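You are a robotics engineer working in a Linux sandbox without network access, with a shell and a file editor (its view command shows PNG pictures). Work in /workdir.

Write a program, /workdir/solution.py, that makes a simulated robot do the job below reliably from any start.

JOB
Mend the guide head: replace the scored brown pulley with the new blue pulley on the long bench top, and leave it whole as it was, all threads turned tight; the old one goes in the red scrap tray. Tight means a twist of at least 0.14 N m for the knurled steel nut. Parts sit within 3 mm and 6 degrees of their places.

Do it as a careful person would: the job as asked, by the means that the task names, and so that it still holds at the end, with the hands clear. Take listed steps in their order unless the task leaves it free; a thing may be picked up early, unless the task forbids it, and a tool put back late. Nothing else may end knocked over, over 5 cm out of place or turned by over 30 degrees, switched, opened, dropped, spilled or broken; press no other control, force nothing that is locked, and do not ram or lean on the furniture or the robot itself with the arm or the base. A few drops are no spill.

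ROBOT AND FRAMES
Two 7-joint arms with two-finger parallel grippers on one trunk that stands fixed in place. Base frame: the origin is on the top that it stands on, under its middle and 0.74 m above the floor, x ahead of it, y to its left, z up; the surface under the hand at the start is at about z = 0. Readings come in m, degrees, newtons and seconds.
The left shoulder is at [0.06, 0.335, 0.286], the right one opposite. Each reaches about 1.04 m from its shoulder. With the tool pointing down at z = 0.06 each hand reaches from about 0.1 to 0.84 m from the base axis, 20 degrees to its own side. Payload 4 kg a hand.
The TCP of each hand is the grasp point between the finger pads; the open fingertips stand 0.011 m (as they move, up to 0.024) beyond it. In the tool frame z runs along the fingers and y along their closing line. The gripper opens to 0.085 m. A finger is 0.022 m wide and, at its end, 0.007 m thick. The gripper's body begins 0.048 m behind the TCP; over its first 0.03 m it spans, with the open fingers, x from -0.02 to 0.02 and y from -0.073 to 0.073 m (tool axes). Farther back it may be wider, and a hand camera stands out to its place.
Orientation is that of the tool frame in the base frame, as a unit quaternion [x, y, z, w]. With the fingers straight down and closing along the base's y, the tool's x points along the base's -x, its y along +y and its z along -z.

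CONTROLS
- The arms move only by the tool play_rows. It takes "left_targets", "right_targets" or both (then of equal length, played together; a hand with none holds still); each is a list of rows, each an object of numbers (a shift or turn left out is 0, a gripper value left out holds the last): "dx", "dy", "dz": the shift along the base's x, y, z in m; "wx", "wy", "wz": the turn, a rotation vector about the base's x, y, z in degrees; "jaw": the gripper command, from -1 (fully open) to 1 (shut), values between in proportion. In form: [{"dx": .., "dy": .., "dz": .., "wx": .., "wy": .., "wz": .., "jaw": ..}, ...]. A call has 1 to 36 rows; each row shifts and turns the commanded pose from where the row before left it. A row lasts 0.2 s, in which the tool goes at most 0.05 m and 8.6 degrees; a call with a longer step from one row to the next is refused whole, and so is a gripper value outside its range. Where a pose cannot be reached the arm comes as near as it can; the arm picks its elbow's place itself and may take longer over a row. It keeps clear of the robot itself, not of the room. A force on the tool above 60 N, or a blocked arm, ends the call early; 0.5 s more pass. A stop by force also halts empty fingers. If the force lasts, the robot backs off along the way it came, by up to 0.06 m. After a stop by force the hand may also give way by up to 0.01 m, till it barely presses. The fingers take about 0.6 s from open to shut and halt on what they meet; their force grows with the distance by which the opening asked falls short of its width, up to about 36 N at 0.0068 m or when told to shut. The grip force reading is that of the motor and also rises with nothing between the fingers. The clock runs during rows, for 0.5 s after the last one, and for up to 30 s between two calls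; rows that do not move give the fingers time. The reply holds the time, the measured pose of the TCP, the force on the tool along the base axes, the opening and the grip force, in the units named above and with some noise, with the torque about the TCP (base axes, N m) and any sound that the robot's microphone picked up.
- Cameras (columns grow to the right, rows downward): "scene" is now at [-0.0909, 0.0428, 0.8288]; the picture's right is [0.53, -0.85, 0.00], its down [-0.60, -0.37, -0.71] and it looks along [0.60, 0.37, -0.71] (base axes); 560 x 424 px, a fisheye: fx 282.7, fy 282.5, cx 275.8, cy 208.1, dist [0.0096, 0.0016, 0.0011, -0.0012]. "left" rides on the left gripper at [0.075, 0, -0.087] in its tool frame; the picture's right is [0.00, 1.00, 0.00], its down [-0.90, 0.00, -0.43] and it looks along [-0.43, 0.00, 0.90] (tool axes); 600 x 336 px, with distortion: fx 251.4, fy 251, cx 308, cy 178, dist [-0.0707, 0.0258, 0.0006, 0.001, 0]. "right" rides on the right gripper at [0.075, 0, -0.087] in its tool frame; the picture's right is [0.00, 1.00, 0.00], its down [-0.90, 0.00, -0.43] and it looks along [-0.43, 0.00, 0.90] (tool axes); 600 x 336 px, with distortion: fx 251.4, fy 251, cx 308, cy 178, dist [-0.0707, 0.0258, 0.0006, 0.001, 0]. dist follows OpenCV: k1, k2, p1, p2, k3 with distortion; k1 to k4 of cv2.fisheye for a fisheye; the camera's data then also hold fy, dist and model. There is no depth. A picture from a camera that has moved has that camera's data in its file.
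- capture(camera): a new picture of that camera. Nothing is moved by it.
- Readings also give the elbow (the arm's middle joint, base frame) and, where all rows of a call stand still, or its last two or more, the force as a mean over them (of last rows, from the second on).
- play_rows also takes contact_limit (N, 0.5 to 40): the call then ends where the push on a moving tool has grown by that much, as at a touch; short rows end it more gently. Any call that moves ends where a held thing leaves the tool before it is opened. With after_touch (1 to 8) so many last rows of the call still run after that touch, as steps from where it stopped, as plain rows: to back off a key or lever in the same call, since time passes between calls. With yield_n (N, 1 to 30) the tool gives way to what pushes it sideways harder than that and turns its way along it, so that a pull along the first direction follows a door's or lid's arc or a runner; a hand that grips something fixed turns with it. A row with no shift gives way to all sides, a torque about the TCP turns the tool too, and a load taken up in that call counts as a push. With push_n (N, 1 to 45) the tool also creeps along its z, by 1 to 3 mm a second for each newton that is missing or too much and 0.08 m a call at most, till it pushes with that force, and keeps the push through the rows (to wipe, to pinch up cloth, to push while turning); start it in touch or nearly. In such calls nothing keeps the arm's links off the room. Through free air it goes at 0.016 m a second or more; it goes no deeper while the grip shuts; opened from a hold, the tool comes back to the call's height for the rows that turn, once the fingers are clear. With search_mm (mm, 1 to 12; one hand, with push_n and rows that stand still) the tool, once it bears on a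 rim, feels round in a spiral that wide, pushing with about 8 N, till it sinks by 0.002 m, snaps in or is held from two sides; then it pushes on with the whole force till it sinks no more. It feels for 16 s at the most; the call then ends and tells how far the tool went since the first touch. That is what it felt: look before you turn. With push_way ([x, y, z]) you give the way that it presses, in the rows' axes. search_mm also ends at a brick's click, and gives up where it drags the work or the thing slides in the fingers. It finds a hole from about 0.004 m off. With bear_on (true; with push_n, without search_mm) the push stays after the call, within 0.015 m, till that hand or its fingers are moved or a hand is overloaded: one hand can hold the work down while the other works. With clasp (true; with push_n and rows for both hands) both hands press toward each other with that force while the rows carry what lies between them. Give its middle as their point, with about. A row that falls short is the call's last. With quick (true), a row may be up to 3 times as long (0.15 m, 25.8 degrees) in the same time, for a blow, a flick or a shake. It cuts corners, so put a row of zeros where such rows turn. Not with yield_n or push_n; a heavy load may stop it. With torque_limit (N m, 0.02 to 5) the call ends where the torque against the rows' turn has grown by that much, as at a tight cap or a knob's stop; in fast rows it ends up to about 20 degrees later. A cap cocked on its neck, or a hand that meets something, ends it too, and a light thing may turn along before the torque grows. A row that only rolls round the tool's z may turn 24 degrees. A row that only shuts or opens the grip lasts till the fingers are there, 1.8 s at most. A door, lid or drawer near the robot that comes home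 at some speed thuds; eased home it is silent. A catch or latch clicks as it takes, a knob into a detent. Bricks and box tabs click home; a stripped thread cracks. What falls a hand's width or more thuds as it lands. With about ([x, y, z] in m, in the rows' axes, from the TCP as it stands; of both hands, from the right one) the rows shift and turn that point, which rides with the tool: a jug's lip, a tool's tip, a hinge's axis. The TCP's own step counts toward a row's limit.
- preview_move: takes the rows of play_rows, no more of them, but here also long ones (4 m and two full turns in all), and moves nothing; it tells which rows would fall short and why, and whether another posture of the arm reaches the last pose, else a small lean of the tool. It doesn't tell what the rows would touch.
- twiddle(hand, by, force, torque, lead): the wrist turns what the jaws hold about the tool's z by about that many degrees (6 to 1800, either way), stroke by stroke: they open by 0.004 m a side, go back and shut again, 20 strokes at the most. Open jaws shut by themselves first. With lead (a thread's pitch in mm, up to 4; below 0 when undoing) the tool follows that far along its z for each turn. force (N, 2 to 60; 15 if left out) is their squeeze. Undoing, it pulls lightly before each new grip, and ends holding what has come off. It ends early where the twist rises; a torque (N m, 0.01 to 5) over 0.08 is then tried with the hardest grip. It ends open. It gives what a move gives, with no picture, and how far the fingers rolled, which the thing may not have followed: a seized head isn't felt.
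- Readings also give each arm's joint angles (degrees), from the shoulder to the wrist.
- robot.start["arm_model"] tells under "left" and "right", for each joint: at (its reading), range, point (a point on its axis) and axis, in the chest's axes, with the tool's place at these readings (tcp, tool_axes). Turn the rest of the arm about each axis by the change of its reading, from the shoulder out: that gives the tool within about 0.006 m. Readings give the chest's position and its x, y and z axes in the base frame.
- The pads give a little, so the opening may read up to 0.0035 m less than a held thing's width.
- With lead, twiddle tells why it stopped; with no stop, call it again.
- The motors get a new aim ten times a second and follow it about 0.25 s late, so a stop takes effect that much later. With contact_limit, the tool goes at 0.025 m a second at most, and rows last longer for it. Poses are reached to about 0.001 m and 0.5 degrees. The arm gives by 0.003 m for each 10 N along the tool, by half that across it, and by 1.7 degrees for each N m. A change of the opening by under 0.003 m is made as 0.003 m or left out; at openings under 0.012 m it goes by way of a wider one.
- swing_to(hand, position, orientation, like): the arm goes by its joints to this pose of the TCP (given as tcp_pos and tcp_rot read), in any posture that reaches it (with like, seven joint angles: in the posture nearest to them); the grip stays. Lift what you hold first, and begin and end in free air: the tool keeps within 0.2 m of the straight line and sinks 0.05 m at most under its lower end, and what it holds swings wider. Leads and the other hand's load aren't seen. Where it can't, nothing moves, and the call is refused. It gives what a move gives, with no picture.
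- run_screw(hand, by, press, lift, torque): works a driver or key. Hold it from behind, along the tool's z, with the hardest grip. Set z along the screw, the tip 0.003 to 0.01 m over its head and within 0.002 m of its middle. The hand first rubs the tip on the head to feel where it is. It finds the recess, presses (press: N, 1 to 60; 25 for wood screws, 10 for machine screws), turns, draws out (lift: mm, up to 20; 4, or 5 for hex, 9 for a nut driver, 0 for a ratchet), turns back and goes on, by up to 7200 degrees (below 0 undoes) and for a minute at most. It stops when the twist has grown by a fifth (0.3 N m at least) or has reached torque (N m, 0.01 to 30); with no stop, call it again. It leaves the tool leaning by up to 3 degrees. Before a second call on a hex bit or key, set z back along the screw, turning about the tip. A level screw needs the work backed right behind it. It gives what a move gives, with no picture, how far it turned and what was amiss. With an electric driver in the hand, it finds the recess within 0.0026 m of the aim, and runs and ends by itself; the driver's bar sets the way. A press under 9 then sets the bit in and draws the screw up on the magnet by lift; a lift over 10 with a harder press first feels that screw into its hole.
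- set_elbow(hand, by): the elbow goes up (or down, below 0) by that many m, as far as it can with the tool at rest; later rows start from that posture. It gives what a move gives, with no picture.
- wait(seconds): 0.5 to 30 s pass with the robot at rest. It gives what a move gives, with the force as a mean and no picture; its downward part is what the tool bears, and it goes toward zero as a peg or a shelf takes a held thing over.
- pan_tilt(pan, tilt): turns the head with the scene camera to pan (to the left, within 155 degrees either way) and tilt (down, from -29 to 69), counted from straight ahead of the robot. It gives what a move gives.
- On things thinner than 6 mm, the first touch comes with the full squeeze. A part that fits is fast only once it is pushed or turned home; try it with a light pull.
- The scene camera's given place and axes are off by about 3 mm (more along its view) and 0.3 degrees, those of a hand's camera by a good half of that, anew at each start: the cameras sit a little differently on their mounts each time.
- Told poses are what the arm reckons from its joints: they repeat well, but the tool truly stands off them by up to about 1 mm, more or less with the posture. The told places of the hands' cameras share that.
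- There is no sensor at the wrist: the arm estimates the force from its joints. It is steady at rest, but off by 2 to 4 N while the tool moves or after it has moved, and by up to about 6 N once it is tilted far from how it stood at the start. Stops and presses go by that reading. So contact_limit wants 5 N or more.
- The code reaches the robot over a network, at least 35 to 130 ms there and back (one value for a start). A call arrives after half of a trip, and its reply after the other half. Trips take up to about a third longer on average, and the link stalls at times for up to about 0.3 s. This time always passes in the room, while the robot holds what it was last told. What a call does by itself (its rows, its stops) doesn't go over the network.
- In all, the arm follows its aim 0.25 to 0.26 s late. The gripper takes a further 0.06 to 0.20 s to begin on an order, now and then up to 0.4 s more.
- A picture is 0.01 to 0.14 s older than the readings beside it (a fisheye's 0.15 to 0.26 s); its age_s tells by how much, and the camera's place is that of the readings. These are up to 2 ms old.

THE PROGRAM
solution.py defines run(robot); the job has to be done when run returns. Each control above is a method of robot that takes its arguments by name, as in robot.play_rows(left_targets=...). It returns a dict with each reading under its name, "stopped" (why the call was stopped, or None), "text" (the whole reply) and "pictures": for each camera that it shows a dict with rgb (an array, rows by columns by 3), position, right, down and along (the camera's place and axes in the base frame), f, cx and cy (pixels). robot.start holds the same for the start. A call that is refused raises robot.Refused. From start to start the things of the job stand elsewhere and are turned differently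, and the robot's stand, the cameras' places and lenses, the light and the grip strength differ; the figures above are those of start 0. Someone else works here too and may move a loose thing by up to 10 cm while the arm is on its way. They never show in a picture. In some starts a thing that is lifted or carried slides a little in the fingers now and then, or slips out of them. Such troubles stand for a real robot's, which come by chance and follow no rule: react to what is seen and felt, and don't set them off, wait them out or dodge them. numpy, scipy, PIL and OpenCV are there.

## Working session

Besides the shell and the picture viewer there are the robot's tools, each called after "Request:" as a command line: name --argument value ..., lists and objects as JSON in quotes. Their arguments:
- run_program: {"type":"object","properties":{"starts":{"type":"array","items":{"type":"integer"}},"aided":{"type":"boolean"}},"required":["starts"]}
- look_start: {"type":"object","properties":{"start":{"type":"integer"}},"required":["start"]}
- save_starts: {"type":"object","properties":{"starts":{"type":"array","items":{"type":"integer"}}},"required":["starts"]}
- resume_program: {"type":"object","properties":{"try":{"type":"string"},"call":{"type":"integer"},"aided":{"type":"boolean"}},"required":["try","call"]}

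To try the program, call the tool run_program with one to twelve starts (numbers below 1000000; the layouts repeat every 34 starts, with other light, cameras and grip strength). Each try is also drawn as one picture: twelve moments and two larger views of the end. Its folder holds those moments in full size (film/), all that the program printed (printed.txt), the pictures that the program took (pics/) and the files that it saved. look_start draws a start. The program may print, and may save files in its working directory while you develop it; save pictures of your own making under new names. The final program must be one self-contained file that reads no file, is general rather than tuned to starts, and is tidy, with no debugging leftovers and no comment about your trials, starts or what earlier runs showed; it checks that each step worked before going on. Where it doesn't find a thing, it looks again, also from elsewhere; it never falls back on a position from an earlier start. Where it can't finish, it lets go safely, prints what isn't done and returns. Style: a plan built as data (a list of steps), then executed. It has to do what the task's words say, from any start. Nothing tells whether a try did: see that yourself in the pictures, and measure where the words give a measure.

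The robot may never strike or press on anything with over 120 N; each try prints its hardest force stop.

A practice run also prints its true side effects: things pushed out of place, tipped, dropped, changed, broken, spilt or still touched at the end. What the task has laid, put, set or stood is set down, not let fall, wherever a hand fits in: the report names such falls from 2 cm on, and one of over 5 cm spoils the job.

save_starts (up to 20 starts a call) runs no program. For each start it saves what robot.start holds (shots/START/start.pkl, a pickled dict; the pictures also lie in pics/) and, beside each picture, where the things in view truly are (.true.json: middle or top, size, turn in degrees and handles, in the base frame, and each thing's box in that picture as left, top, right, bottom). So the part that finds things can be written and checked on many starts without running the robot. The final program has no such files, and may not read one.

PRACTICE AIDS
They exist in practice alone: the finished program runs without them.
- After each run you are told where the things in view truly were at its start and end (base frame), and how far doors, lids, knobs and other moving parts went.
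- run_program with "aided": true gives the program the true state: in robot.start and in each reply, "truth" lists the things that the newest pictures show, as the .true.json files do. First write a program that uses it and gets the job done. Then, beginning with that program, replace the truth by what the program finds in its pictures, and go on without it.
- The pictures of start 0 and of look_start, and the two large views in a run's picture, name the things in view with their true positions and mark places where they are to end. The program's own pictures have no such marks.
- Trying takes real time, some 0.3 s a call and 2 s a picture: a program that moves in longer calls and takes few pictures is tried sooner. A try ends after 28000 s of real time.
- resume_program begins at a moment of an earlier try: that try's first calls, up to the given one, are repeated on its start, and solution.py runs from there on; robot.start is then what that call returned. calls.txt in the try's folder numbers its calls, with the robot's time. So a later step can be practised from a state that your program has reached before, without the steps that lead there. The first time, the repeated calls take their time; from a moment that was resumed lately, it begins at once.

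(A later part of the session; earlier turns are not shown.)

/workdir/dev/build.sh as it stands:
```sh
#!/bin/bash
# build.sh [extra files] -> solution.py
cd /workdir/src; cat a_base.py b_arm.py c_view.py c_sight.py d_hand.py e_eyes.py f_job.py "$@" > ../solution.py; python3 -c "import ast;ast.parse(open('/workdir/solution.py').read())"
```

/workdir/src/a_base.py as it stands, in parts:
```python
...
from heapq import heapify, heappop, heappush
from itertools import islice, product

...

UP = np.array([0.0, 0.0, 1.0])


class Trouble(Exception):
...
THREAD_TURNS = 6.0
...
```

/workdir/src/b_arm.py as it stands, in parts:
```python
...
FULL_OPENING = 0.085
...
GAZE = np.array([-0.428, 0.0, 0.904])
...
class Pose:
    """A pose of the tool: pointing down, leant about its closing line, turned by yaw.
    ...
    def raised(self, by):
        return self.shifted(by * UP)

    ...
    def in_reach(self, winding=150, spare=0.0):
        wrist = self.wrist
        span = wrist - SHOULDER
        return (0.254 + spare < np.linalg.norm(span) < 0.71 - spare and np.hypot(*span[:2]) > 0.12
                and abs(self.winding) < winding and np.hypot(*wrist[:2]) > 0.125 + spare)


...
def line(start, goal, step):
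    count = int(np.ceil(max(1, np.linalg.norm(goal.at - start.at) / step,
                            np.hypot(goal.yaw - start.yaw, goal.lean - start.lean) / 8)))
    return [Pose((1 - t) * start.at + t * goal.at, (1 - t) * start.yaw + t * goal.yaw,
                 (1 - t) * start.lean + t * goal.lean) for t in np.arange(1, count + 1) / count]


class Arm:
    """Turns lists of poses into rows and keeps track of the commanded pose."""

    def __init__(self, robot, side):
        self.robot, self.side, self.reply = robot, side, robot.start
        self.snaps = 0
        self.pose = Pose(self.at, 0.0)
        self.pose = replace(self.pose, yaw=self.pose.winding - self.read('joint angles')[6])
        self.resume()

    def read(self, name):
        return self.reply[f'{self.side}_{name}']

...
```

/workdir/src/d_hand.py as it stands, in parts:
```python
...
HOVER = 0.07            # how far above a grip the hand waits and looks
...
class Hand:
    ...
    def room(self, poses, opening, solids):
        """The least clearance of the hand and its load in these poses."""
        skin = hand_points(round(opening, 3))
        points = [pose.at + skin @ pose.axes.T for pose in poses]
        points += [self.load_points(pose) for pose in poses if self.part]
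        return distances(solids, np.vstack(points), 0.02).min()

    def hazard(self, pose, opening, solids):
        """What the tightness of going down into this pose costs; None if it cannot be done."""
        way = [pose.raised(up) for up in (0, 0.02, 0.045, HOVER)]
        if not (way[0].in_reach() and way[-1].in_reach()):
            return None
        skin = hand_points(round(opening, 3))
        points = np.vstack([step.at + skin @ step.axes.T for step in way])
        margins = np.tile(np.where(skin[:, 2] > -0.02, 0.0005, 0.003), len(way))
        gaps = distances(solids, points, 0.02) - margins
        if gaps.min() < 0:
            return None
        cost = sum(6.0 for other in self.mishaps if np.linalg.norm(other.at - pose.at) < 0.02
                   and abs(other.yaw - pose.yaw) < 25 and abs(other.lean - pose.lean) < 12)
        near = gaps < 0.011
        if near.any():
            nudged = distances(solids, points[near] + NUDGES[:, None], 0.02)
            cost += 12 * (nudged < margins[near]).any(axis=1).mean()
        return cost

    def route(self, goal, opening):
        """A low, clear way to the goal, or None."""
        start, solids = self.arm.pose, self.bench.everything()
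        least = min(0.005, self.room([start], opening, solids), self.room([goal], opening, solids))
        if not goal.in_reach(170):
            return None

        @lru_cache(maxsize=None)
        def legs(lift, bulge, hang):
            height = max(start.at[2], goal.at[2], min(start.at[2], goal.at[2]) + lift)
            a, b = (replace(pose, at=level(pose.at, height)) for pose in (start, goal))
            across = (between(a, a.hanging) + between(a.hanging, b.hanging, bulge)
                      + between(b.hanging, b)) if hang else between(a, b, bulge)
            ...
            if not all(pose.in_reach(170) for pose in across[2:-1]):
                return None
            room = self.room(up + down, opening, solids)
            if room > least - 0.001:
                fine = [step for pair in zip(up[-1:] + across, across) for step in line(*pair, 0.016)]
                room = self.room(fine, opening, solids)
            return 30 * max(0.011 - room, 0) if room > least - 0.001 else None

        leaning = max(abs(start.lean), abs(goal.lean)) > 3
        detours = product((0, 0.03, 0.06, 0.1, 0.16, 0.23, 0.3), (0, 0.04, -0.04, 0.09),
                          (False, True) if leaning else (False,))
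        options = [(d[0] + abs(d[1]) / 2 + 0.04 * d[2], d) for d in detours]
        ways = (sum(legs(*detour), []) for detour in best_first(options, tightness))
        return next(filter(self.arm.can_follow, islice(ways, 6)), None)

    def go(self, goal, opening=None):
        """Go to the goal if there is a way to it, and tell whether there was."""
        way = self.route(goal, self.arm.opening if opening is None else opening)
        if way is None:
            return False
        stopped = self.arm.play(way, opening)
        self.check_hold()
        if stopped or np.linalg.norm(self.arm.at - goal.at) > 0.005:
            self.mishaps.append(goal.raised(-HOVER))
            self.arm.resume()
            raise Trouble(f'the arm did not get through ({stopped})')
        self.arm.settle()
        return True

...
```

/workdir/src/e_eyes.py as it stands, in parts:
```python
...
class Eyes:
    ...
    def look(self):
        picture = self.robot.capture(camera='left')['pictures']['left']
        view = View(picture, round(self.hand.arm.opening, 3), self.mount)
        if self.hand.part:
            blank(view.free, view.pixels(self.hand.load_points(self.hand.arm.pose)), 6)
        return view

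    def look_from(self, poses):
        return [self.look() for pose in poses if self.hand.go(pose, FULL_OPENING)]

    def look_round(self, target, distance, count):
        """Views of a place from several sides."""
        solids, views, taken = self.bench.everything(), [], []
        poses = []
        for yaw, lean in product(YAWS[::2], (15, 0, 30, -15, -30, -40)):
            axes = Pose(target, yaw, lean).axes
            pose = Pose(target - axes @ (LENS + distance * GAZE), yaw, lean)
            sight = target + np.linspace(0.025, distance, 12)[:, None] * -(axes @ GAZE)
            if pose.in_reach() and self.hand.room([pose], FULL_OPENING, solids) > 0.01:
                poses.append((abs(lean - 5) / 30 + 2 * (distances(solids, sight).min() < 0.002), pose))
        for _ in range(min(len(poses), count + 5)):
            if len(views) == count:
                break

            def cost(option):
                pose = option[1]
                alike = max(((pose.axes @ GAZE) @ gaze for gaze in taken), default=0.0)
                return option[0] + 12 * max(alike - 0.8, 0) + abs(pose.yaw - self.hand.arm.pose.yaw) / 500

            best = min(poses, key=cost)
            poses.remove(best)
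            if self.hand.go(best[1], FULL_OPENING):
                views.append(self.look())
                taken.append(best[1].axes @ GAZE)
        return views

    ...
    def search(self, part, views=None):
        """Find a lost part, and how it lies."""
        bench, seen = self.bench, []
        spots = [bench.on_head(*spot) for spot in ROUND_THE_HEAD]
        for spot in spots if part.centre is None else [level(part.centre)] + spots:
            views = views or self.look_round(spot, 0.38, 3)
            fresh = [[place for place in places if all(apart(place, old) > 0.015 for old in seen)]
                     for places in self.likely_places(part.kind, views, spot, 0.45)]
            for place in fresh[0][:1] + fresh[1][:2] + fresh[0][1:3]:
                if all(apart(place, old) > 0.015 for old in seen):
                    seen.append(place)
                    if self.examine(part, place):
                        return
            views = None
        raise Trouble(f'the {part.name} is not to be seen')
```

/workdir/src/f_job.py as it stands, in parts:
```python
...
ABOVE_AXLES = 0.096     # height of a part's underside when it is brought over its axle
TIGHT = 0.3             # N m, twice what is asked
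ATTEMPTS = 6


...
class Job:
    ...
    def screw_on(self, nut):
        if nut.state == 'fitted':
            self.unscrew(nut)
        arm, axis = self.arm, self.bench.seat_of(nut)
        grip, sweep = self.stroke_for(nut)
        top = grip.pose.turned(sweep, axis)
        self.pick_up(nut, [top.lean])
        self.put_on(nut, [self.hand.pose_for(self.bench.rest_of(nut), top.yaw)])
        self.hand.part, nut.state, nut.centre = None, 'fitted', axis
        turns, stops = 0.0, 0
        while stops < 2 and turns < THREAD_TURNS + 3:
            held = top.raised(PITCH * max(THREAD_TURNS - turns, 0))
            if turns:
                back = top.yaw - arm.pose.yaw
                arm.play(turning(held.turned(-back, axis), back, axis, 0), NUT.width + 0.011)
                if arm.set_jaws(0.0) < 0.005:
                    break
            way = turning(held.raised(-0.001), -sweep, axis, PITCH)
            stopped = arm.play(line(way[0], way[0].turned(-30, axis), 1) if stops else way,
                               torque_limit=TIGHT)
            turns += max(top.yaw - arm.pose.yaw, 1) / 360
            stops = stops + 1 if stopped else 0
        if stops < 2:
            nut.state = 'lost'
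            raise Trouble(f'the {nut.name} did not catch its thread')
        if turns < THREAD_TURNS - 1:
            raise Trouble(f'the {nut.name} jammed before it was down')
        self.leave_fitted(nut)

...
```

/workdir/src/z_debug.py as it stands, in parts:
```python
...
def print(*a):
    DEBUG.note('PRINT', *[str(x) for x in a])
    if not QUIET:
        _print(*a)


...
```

View /workdir/dev/g.png

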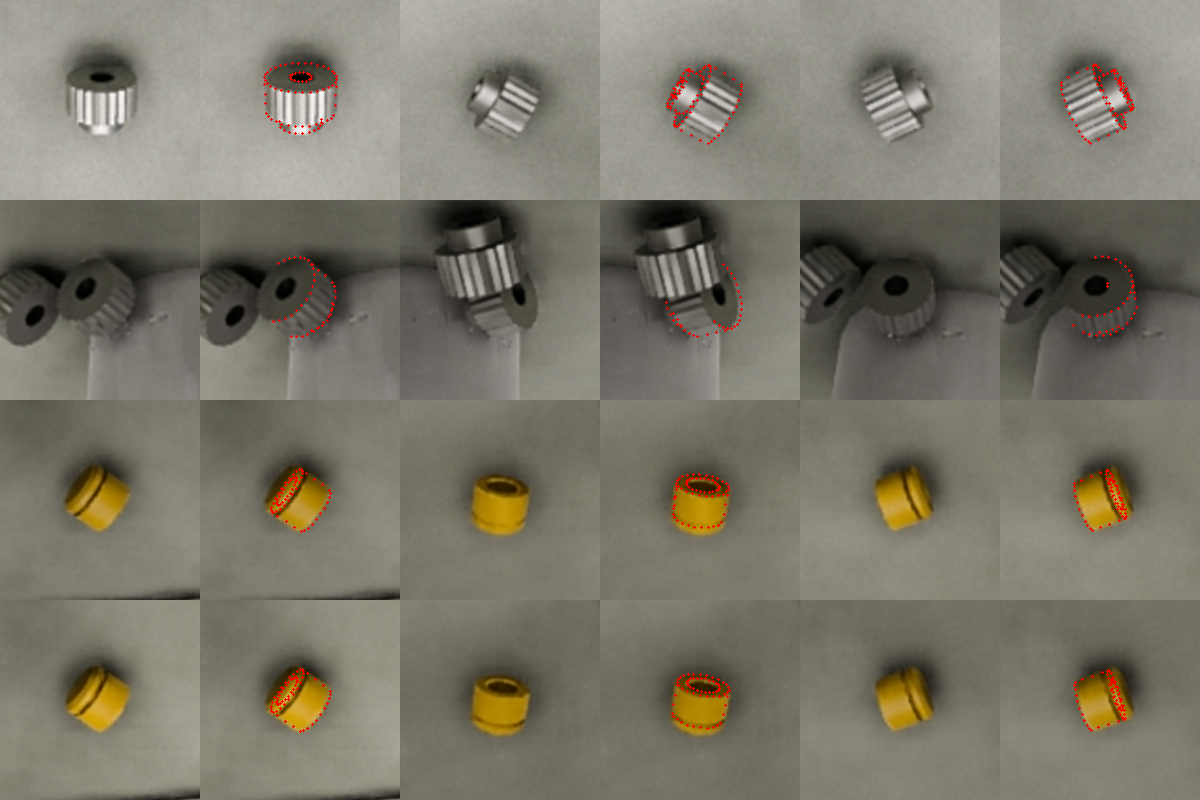

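```bash
cd /workdir && cat > dev/sub.py <<'E'
def sub(p,a,b):
    p='/workdir/src/'+p; s=open(p).read(); assert s.count(a)==1,(p,a,s.count(a)); open(p,'w').write(s.replace(a,b))
E
python3 - <<'E'
exec(open('/workdir/dev/sub.py').read())
sub('a_base.py',"from itertools import islice, product","from itertools import chain, islice, product, takewhile")
sub('b_arm.py','''class Arm:
''','''def winding_ways(start, goal, clear):
    """Ways through poses drawn at random, grown from both ends till they meet."""
    def numbers(pose):
        return np.array([*pose.at, pose.yaw / 500, pose.lean / 500])

    def grow(tree, aim):
        way = min(tree, key=lambda way: np.linalg.norm(numbers(way[-1]) - numbers(aim)))
        steps = line(way[-1], aim, 0.016)
        taken = list(takewhile(clear, steps))
        tree.append(way + taken + taken[-1:])
        return len(taken) == len(steps)

    ends = [numbers(pose) for pose in (start, goal, start.hanging, goal.hanging)]
    low = np.min(ends, axis=0) - [0.1, 0.1, 0, 0.1, 0]
    high = np.max(ends, axis=0) + [0.1, 0.1, 0.15, 0.1, 0]
    outward, inward = trees = [[start]], [[goal]]
    for *at, yaw, lean in np.random.default_rng().uniform(low, high, (400, 5)):
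        trees = trees[::-1]
        grow(trees[0], Pose(np.array(at), 500 * yaw, 500 * lean))
        if grow(trees[1], trees[0][-1][-1]):
            yield outward[-1] + inward[-1][::-1]


class Arm:
''')
sub('d_hand.py','''        least = min(0.005, self.room([start], opening, solids), self.room([goal], opening, solids))
''','''        given = min(self.room([pose], opening, solids) for pose in (start, goal))
        least = min(0.005, given)
''')
sub('d_hand.py','''        leaning = max(abs(start.lean)''','''        def clear(pose):
            return pose.in_reach(170) and self.room([pose], opening, solids) > min(0.012, given) - 0.001

        leaning = max(abs(start.lean)''')
sub('d_hand.py','''        return next(filter(self.arm.can_follow, islice(ways, 6)), None)
''','''        ways = chain(islice(ways, 6), islice(winding_ways(start, goal, clear), 2))
        return next(filter(self.arm.can_follow, ways), None)
''')
sub('d_hand.py','''        cost = sum(6.0 for other in self.mishaps if np.linalg.norm(other.at - pose.at) < 0.02
                   and abs(other.yaw - pose.yaw) < 25 and abs(other.lean - pose.lean) < 12)
        near = gaps < 0.011
''','''        cost, near = self.qualms(pose), gaps < 0.011
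''')
sub('d_hand.py','''    def hazard(self, pose''','''    def qualms(self, pose):
        """What it costs that poses like this one have not worked out before."""
        return sum(6.0 for other in self.mishaps if np.linalg.norm(other.at - pose.at) < 0.02
                   and abs(other.yaw - pose.yaw) < 25 and abs(other.lean - pose.lean) < 12)

    def hazard(self, pose''')
sub('d_hand.py','''            self.mishaps.append(goal.raised(-HOVER))
''','''            self.mishaps += [goal, goal.raised(-HOVER)]
''')
sub('e_eyes.py','''        return [self.look() for pose in poses if self.hand.go(pose, FULL_OPENING)]
''','''        hand = self.hand
        return [self.look() for pose in poses if not hand.qualms(pose) and hand.go(pose, FULL_OPENING)]
''')
sub('e_eyes.py','''            if self.hand.go(best[1], FULL_OPENING):
                views.append(self.look())
                taken.append(best[1].axes @ GAZE)
''','''            for view in self.look_from(best[1:]):
                views.append(view)
                taken.append(best[1].axes @ GAZE)
''')
sub('e_eyes.py','''            views = views or self.look_round(spot, 0.38, 3)
''','''            views = views or self.look_round(spot, 0.38, 3)
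            if not views:
                continue
''')
E
timeout 560 python3 dev/t_cov.py 0 2 12 21 14
```

```text
16 cases 0 with trouble 0 failed
```

```bash
cd /workdir && python3 - <<'E'
exec(open('/workdir/dev/sub.py').read())
sub('b_arm.py','def winding_ways(','def roundabout_ways(')
sub('d_hand.py','winding_ways(','roundabout_ways(')
sub('b_arm.py','np.random.default_rng().uniform','RANDOM.uniform')
sub('a_base.py',"UP = np.array([0.0, 0.0, 1.0])\n","UP = np.array([0.0, 0.0, 1.0])\nRANDOM = np.random.default_rng(0)\n")
E
sed -n '/STEP screw_on near/,/STEP screw_on far/p' runs/020_start110/log.txt | tail -12 | cut -c1-330; grep -n "" runs/020_start110/calls.txt | sed -n '270,290p'
```

```text
   260 t528.4 n8 [0.2865, 0.2992, 0.0985] y-210.0 l0.6 F [6.5, -1.1, 1.0] Tz 0.15 w 0.0248 42.9 j7 -52.2 el 0.5868 {'torque_limit': 0.3} 
   261 t531.8 n9 [0.2836, 0.3006, 0.0982] y-69.8 l-0.1 F [1.2, 0.7, -0.3] Tz 0.07 w 0.0355 0.2 j7 -111.3 el 0.6951  
   262 t532.9 n1 [0.2848, 0.3015, 0.0986] y-69.8 l-0.1 F [3.1, 2.1, -0.6] Tz 0.04 w 0.0245 42.6 j7 -111.2 el 0.6951  
   263 t534.5 n8 [0.2858, 0.3006, 0.0981] y-123.0 l0.2 F [-0.2, 0.5, -0.1] Tz -0.01 w 0.0245 42.8 j7 -84.8 el 0.6911 {'torque_limit': 0.3} ['stopped in row 5 (left hand): the torque grew by the amount asked; the commanded pose is now the measured one']
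   264 t536.4 n5 [0.2853, 0.3005, 0.0981] y-69.6 l0.1 F [-0.1, 0.7, 0.4] Tz 0.09 w 0.0352 0.0 j7 -120.3 el 0.695  
   265 t537.3 n1 [0.285, 0.3004, 0.0982] y-69.6 l0.1 F [0.4, 0.0, 0.8] Tz 0.14 w 0.0248 42.8 j7 -120.4 el 0.695  
   266 t538.3 n4 [0.2851, 0.3003, 0.098] y-76.5 l0.2 F [1.6, 0.2, -0.7] Tz -0.13 w 0.0248 42.8 j7 -114.4 el 0.6941 {'torque_limit': 0.3} ['stopped in row 3 (left hand): the torque grew by the amount asked; the commanded pose is now the measured one']
   267 t540.2 n6 [0.2854, 0.3007, 0.168] y-76.0 l0.1 F [0.3, 0.2, -1.1] Tz 0.04 w 0.0388 0.1 j7 -111.5 el 0.7061  
   PIC 268 screw_on/leave_fitted/check
 E check <near nut fitted [0.285, 0.3001, 0.078] t0> -> True cpu0.0
  TRUE near nut err mm [-1.0, 0.1, 0.0] tilt 0 est 0
STEP screw_on far nut
270:270 543.6 s play_rows
271:271 543.6 s capture
272:272 544.6 s play_rows
273:273 546.7 s play_rows
274:274 547.9 s play_rows
275:275 549.4 s play_rows
276:276 549.5 s preview_move
277:277 552.5 s play_rows
278:278 555.0 s play_rows
279:279 557.4 s play_rows
280:280 560.5 s play_rows
281:281 561.7 s play_rows
282:282 563.9 s play_rows
283:283 567.0 s play_rows
284:284 568.2 s play_rows
285:285 570.4 s play_rows
286:286 573.5 s play_rows
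287:287 574.9 s play_rows
288:288 578.4 s play_rows
289:289 581.6 s play_rows
290:290 582.7 s play_rows
```

```bash
cd /workdir && cat > solution.py <<'E'
def run(robot):
    print(robot.start['left_torque'], robot.start['left_width'])
    for k in range(24):
        r = robot.play_rows(left_targets=[{'wz': 1.0 if k < 14 else 3.0}, {}, {}, {}])
        print(k, r['left_torque'][2], r['left_joint angles'][6], r['left_tcp_rot'])
E
(K=6 python3 dev/t_cov.py 1 > dev/o1.txt 2>&1 &)
```

```text
(no output)
```

Request:
resume_program --try "020_start110" --call 266 --aided true

```text
start 110: the program ran to its end; ended at 570 s after 24 calls; force stops 0; side effects: head nut1 is still touched; picture: runs/021_start110/film.png
truly, at the start (base frame, m): blue pulley middle [0.379, 0.393, 0.039], turned -135.0 degrees; blue pulley middle [0.445, 0.349, 0.009], turned -106.0 degrees; blue pulley middle [0.286, 0.3, 0.039], turned -135.0 degrees; brass spacer middle [0.286, 0.3, 0.054], turned -135.0 degrees; black bridge bar middle [0.332, 0.346, 0.065], turned -135.0 degrees; knurled steel nut middle [0.379, 0.393, 0.078], turned -135.0 degrees; knurled steel nut middle [0.286, 0.3, 0.078], turned -135.0 degrees; yellow axle cap middle [0.332, 0.346, 0.077], turned -135.0 degrees; scored brown pulley middle [0.332, 0.346, 0.039], turned -135.0 degrees; head scrap top [0.544, 0.502, 0.004], turned -135.0 degrees; leaflet middle [0.509, 0.165, 0.133], turned -131.0 degrees; red scrap tray middle [0.544, 0.502, 0.018], turned -135.0 degrees
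truly, at the end (base frame, m): blue pulley middle [0.379, 0.393, 0.039], turned -135.0 degrees; blue pulley middle [0.332, 0.347, 0.039], turned -31.0 degrees; blue pulley middle [0.286, 0.3, 0.039], turned -135.0 degrees; brass spacer middle [0.286, 0.3, 0.054], turned -135.0 degrees; black bridge bar middle [0.333, 0.347, 0.065], turned -135.0 degrees; knurled steel nut middle [0.304, 0.46, 0.009], turned -117.0 degrees; knurled steel nut middle [0.286, 0.3, 0.079], turned -4.0 degrees; yellow axle cap middle [0.388, 0.29, 0.008], turned 135.0 degrees; scored brown pulley middle [0.543, 0.502, 0.013], turned 165.0 degrees; head scrap top [0.544, 0.502, 0.004], turned -135.0 degrees; leaflet middle [0.509, 0.165, 0.133], turned -131.0 degrees; red scrap tray middle [0.544, 0.502, 0.018], turned -135.0 degrees
[-0.29, 0.29, -0.13] 0.0248
0 -0.16 -115.3 [0.612, 0.791, 0.001, -0.001]
1 -0.17 -116.2 [0.605, 0.796, 0.0, -0.001]
2 -0.1 -117.0 [0.598, 0.802, 0.0, -0.001]
3 -0.13 -117.5 [0.593, 0.805, 0.0, -0.001]
4 -0.12 -118.4 [0.585, 0.811, 0.0, -0.001]
5 -0.1 -119.3 [0.576, 0.817, 0.0, -0.001]
6 -0.14 -120.3 [0.568, 0.823, 0.0, -0.001]
7 -0.1 -120.8 [0.563, 0.826, 0.0, -0.001]
8 -0.09 -121.8 [0.555, 0.832, 0.0, -0.002]
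9 -0.07 -122.6 [0.548, 0.837, 0.0, -0.002]
10 -0.06 -123.3 [0.541, 0.841, 0.0, -0.002]
11 -0.01 -124.4 [0.531, 0.848, 0.0, -0.002]
12 -0.05 -125.0 [0.526, 0.851, 0.0, -0.002]
13 -0.02 -125.9 [0.517, 0.856, 0.0, -0.002]
14 0.02 -128.3 [0.495, 0.869, 0.0, -0.002]
15 -0.04 -130.9 [0.47, 0.883, 0.0, -0.002]
16 0.06 -133.4 [0.445, 0.895, 0.0, -0.002]
17 0.04 -135.7 [0.423, 0.906, 0.0, -0.002]
18 0.07 -138.1 [0.4, 0.917, 0.0, -0.002]
19 0.1 -140.4 [0.377, 0.926, 0.0, -0.002]
20 0.16 -143.0 [0.351, 0.936, 0.0, -0.002]
21 0.21 -145.5 [0.326, 0.946, 0.0, -0.002]
22 0.11 -147.7 [0.303, 0.953, 0.0, -0.002]
23 0.05 -150.1 [0.278, 0.961, 0.0, -0.002]
```

```bash
cd /workdir && cat > solution.py <<'E'
def run(robot):
    out = []
    for k in range(30):
        r = robot.play_rows(left_targets=[{'wz': -1.0 if k < 10 else -3.0}, {}, {}, {}])
        out.append((r['left_torque'][2], r['left_joint angles'][6]))
        if 'heard' in r['text']:
            print(k, [l for l in r['text'].split('\n') if 'heard' in l])
    print(out)
    robot.play_rows(left_targets=[{'jaw': 0.1}, {}, {}])
    out = []
    for k in range(12):
        r = robot.play_rows(left_targets=[{'wz': 6.0}, {}, {}, {}])
        out.append((r['left_torque'][2], r['left_joint angles'][6]))
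    print(out)
    out = []
    for k in range(12):
        r = robot.play_rows(left_targets=[{'wz': -6.0}, {}, {}, {}])
        out.append((r['left_torque'][2], r['left_joint angles'][6]))
    print(out)
E
```

```text
(no output)
```

Request:
resume_program --try "020_start110" --call 266 --aided true

```text
start 110: the program ran to its end; ended at 612 s after 55 calls; force stops 0; side effects: none; picture: runs/022_start110/film.png
truly, at the start (base frame, m): blue pulley middle [0.379, 0.393, 0.039], turned -135.0 degrees; blue pulley middle [0.445, 0.349, 0.009], turned -106.0 degrees; blue pulley middle [0.286, 0.3, 0.039], turned -135.0 degrees; brass spacer middle [0.286, 0.3, 0.054], turned -135.0 degrees; black bridge bar middle [0.332, 0.346, 0.065], turned -135.0 degrees; knurled steel nut middle [0.379, 0.393, 0.078], turned -135.0 degrees; knurled steel nut middle [0.286, 0.3, 0.078], turned -135.0 degrees; yellow axle cap middle [0.332, 0.346, 0.077], turned -135.0 degrees; scored brown pulley middle [0.332, 0.346, 0.039], turned -135.0 degrees; head scrap top [0.544, 0.502, 0.004], turned -135.0 degrees; leaflet middle [0.509, 0.165, 0.133], turned -131.0 degrees; red scrap tray middle [0.544, 0.502, 0.018], turned -135.0 degrees
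truly, at the end (base frame, m): blue pulley middle [0.379, 0.393, 0.039], turned -135.0 degrees; brass spacer middle [0.379, 0.393, 0.054], turned -135.0 degrees; blue pulley middle [0.332, 0.347, 0.039], turned -31.0 degrees; brass spacer middle [0.332, 0.347, 0.054], turned -133.0 degrees; blue pulley middle [0.286, 0.3, 0.039], turned -135.0 degrees; brass spacer middle [0.286, 0.3, 0.054], turned -135.0 degrees; black bridge bar middle [0.333, 0.347, 0.065], turned -135.0 degrees; knurled steel nut middle [0.304, 0.46, 0.009], turned -117.0 degrees; knurled steel nut middle [0.286, 0.3, 0.078], turned -51.0 degrees; yellow axle cap middle [0.388, 0.29, 0.008], turned 135.0 degrees; scored brown pulley middle [0.543, 0.502, 0.013], turned 165.0 degrees; head scrap top [0.544, 0.502, 0.004], turned -135.0 degrees; leaflet middle [0.509, 0.165, 0.133], turned -131.0 degrees; red scrap tray middle [0.544, 0.502, 0.018], turned -135.0 degrees
[(0.27, -114.2), (0.32, -113.4), (0.34, -112.5), (0.31, -111.6), (0.39, -110.9), (0.38, -110.0), (0.32, -109.1), (0.25, -108.2), (0.25, -107.2), (0.23, -106.6), (0.17, -104.0), (0.13, -101.3), (0.21, -98.9), (0.39, -96.8), (0.51, -94.5), (0.42, -91.7), (0.42, -89.5), (0.33, -87.0), (0.32, -84.6), (0.3, -82.1), (0.28, -79.3), (0.25, -76.9), (0.33, -74.6), (0.42, -72.3), (0.51, -70.0), (0.6, -67.5), (0.48, -65.2), (0.44, -62.0), (0.34, -59.5), (0.2, -57.1)]
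[(-0.02, -61.8), (0.03, -66.4), (-0.01, -71.1), (0.02, -78.1), (0.03, -82.7), (0.06, -87.2), (0.05, -91.9), (0.06, -96.9), (0.14, -101.5), (0.0, -106.5), (-0.07, -111.0), (0.04, -116.1)]
[(0.03, -111.1), (0.1, -105.9), (0.05, -100.9), (0.03, -96.2), (0.13, -91.3), (0.02, -86.2), (0.0, -81.3), (-0.04, -76.0), (0.02, -71.2), (0.06, -66.5), (0.04, -63.3), (0.11, -58.5)]
```

```bash
cd /workdir && python3 - <<'E'
exec(open('/workdir/dev/sub.py').read())
sub('f_job.py',"""TIGHT = 0.3             # N m, twice what is asked
""","""TIGHT = 0.3             # N m, twice what is asked
TIGHT_ENOUGH = 0.2      # N m, for a grip that slides on the knurl short of that
""")
sub('f_job.py',"""                               torque_limit=TIGHT)""","""                               torque_limit=TIGHT if turns < THREAD_TURNS + 1.5 else TIGHT_ENOUGH)""")
E
cat dev/o1.txt; dev/build.sh z_debug.py
```

```text
2 [-0.037  0.237] [-0.338  0.184] ok=True views[3, 3] 24s ['there is no room to take the new pulley'] x1
21 [-0.043  0.238] [-0.342  0.189] ok=True views[3, 3] 27s ['there is no room to take the new pulley'] x1
204 cases 2 with trouble 0 failed
```

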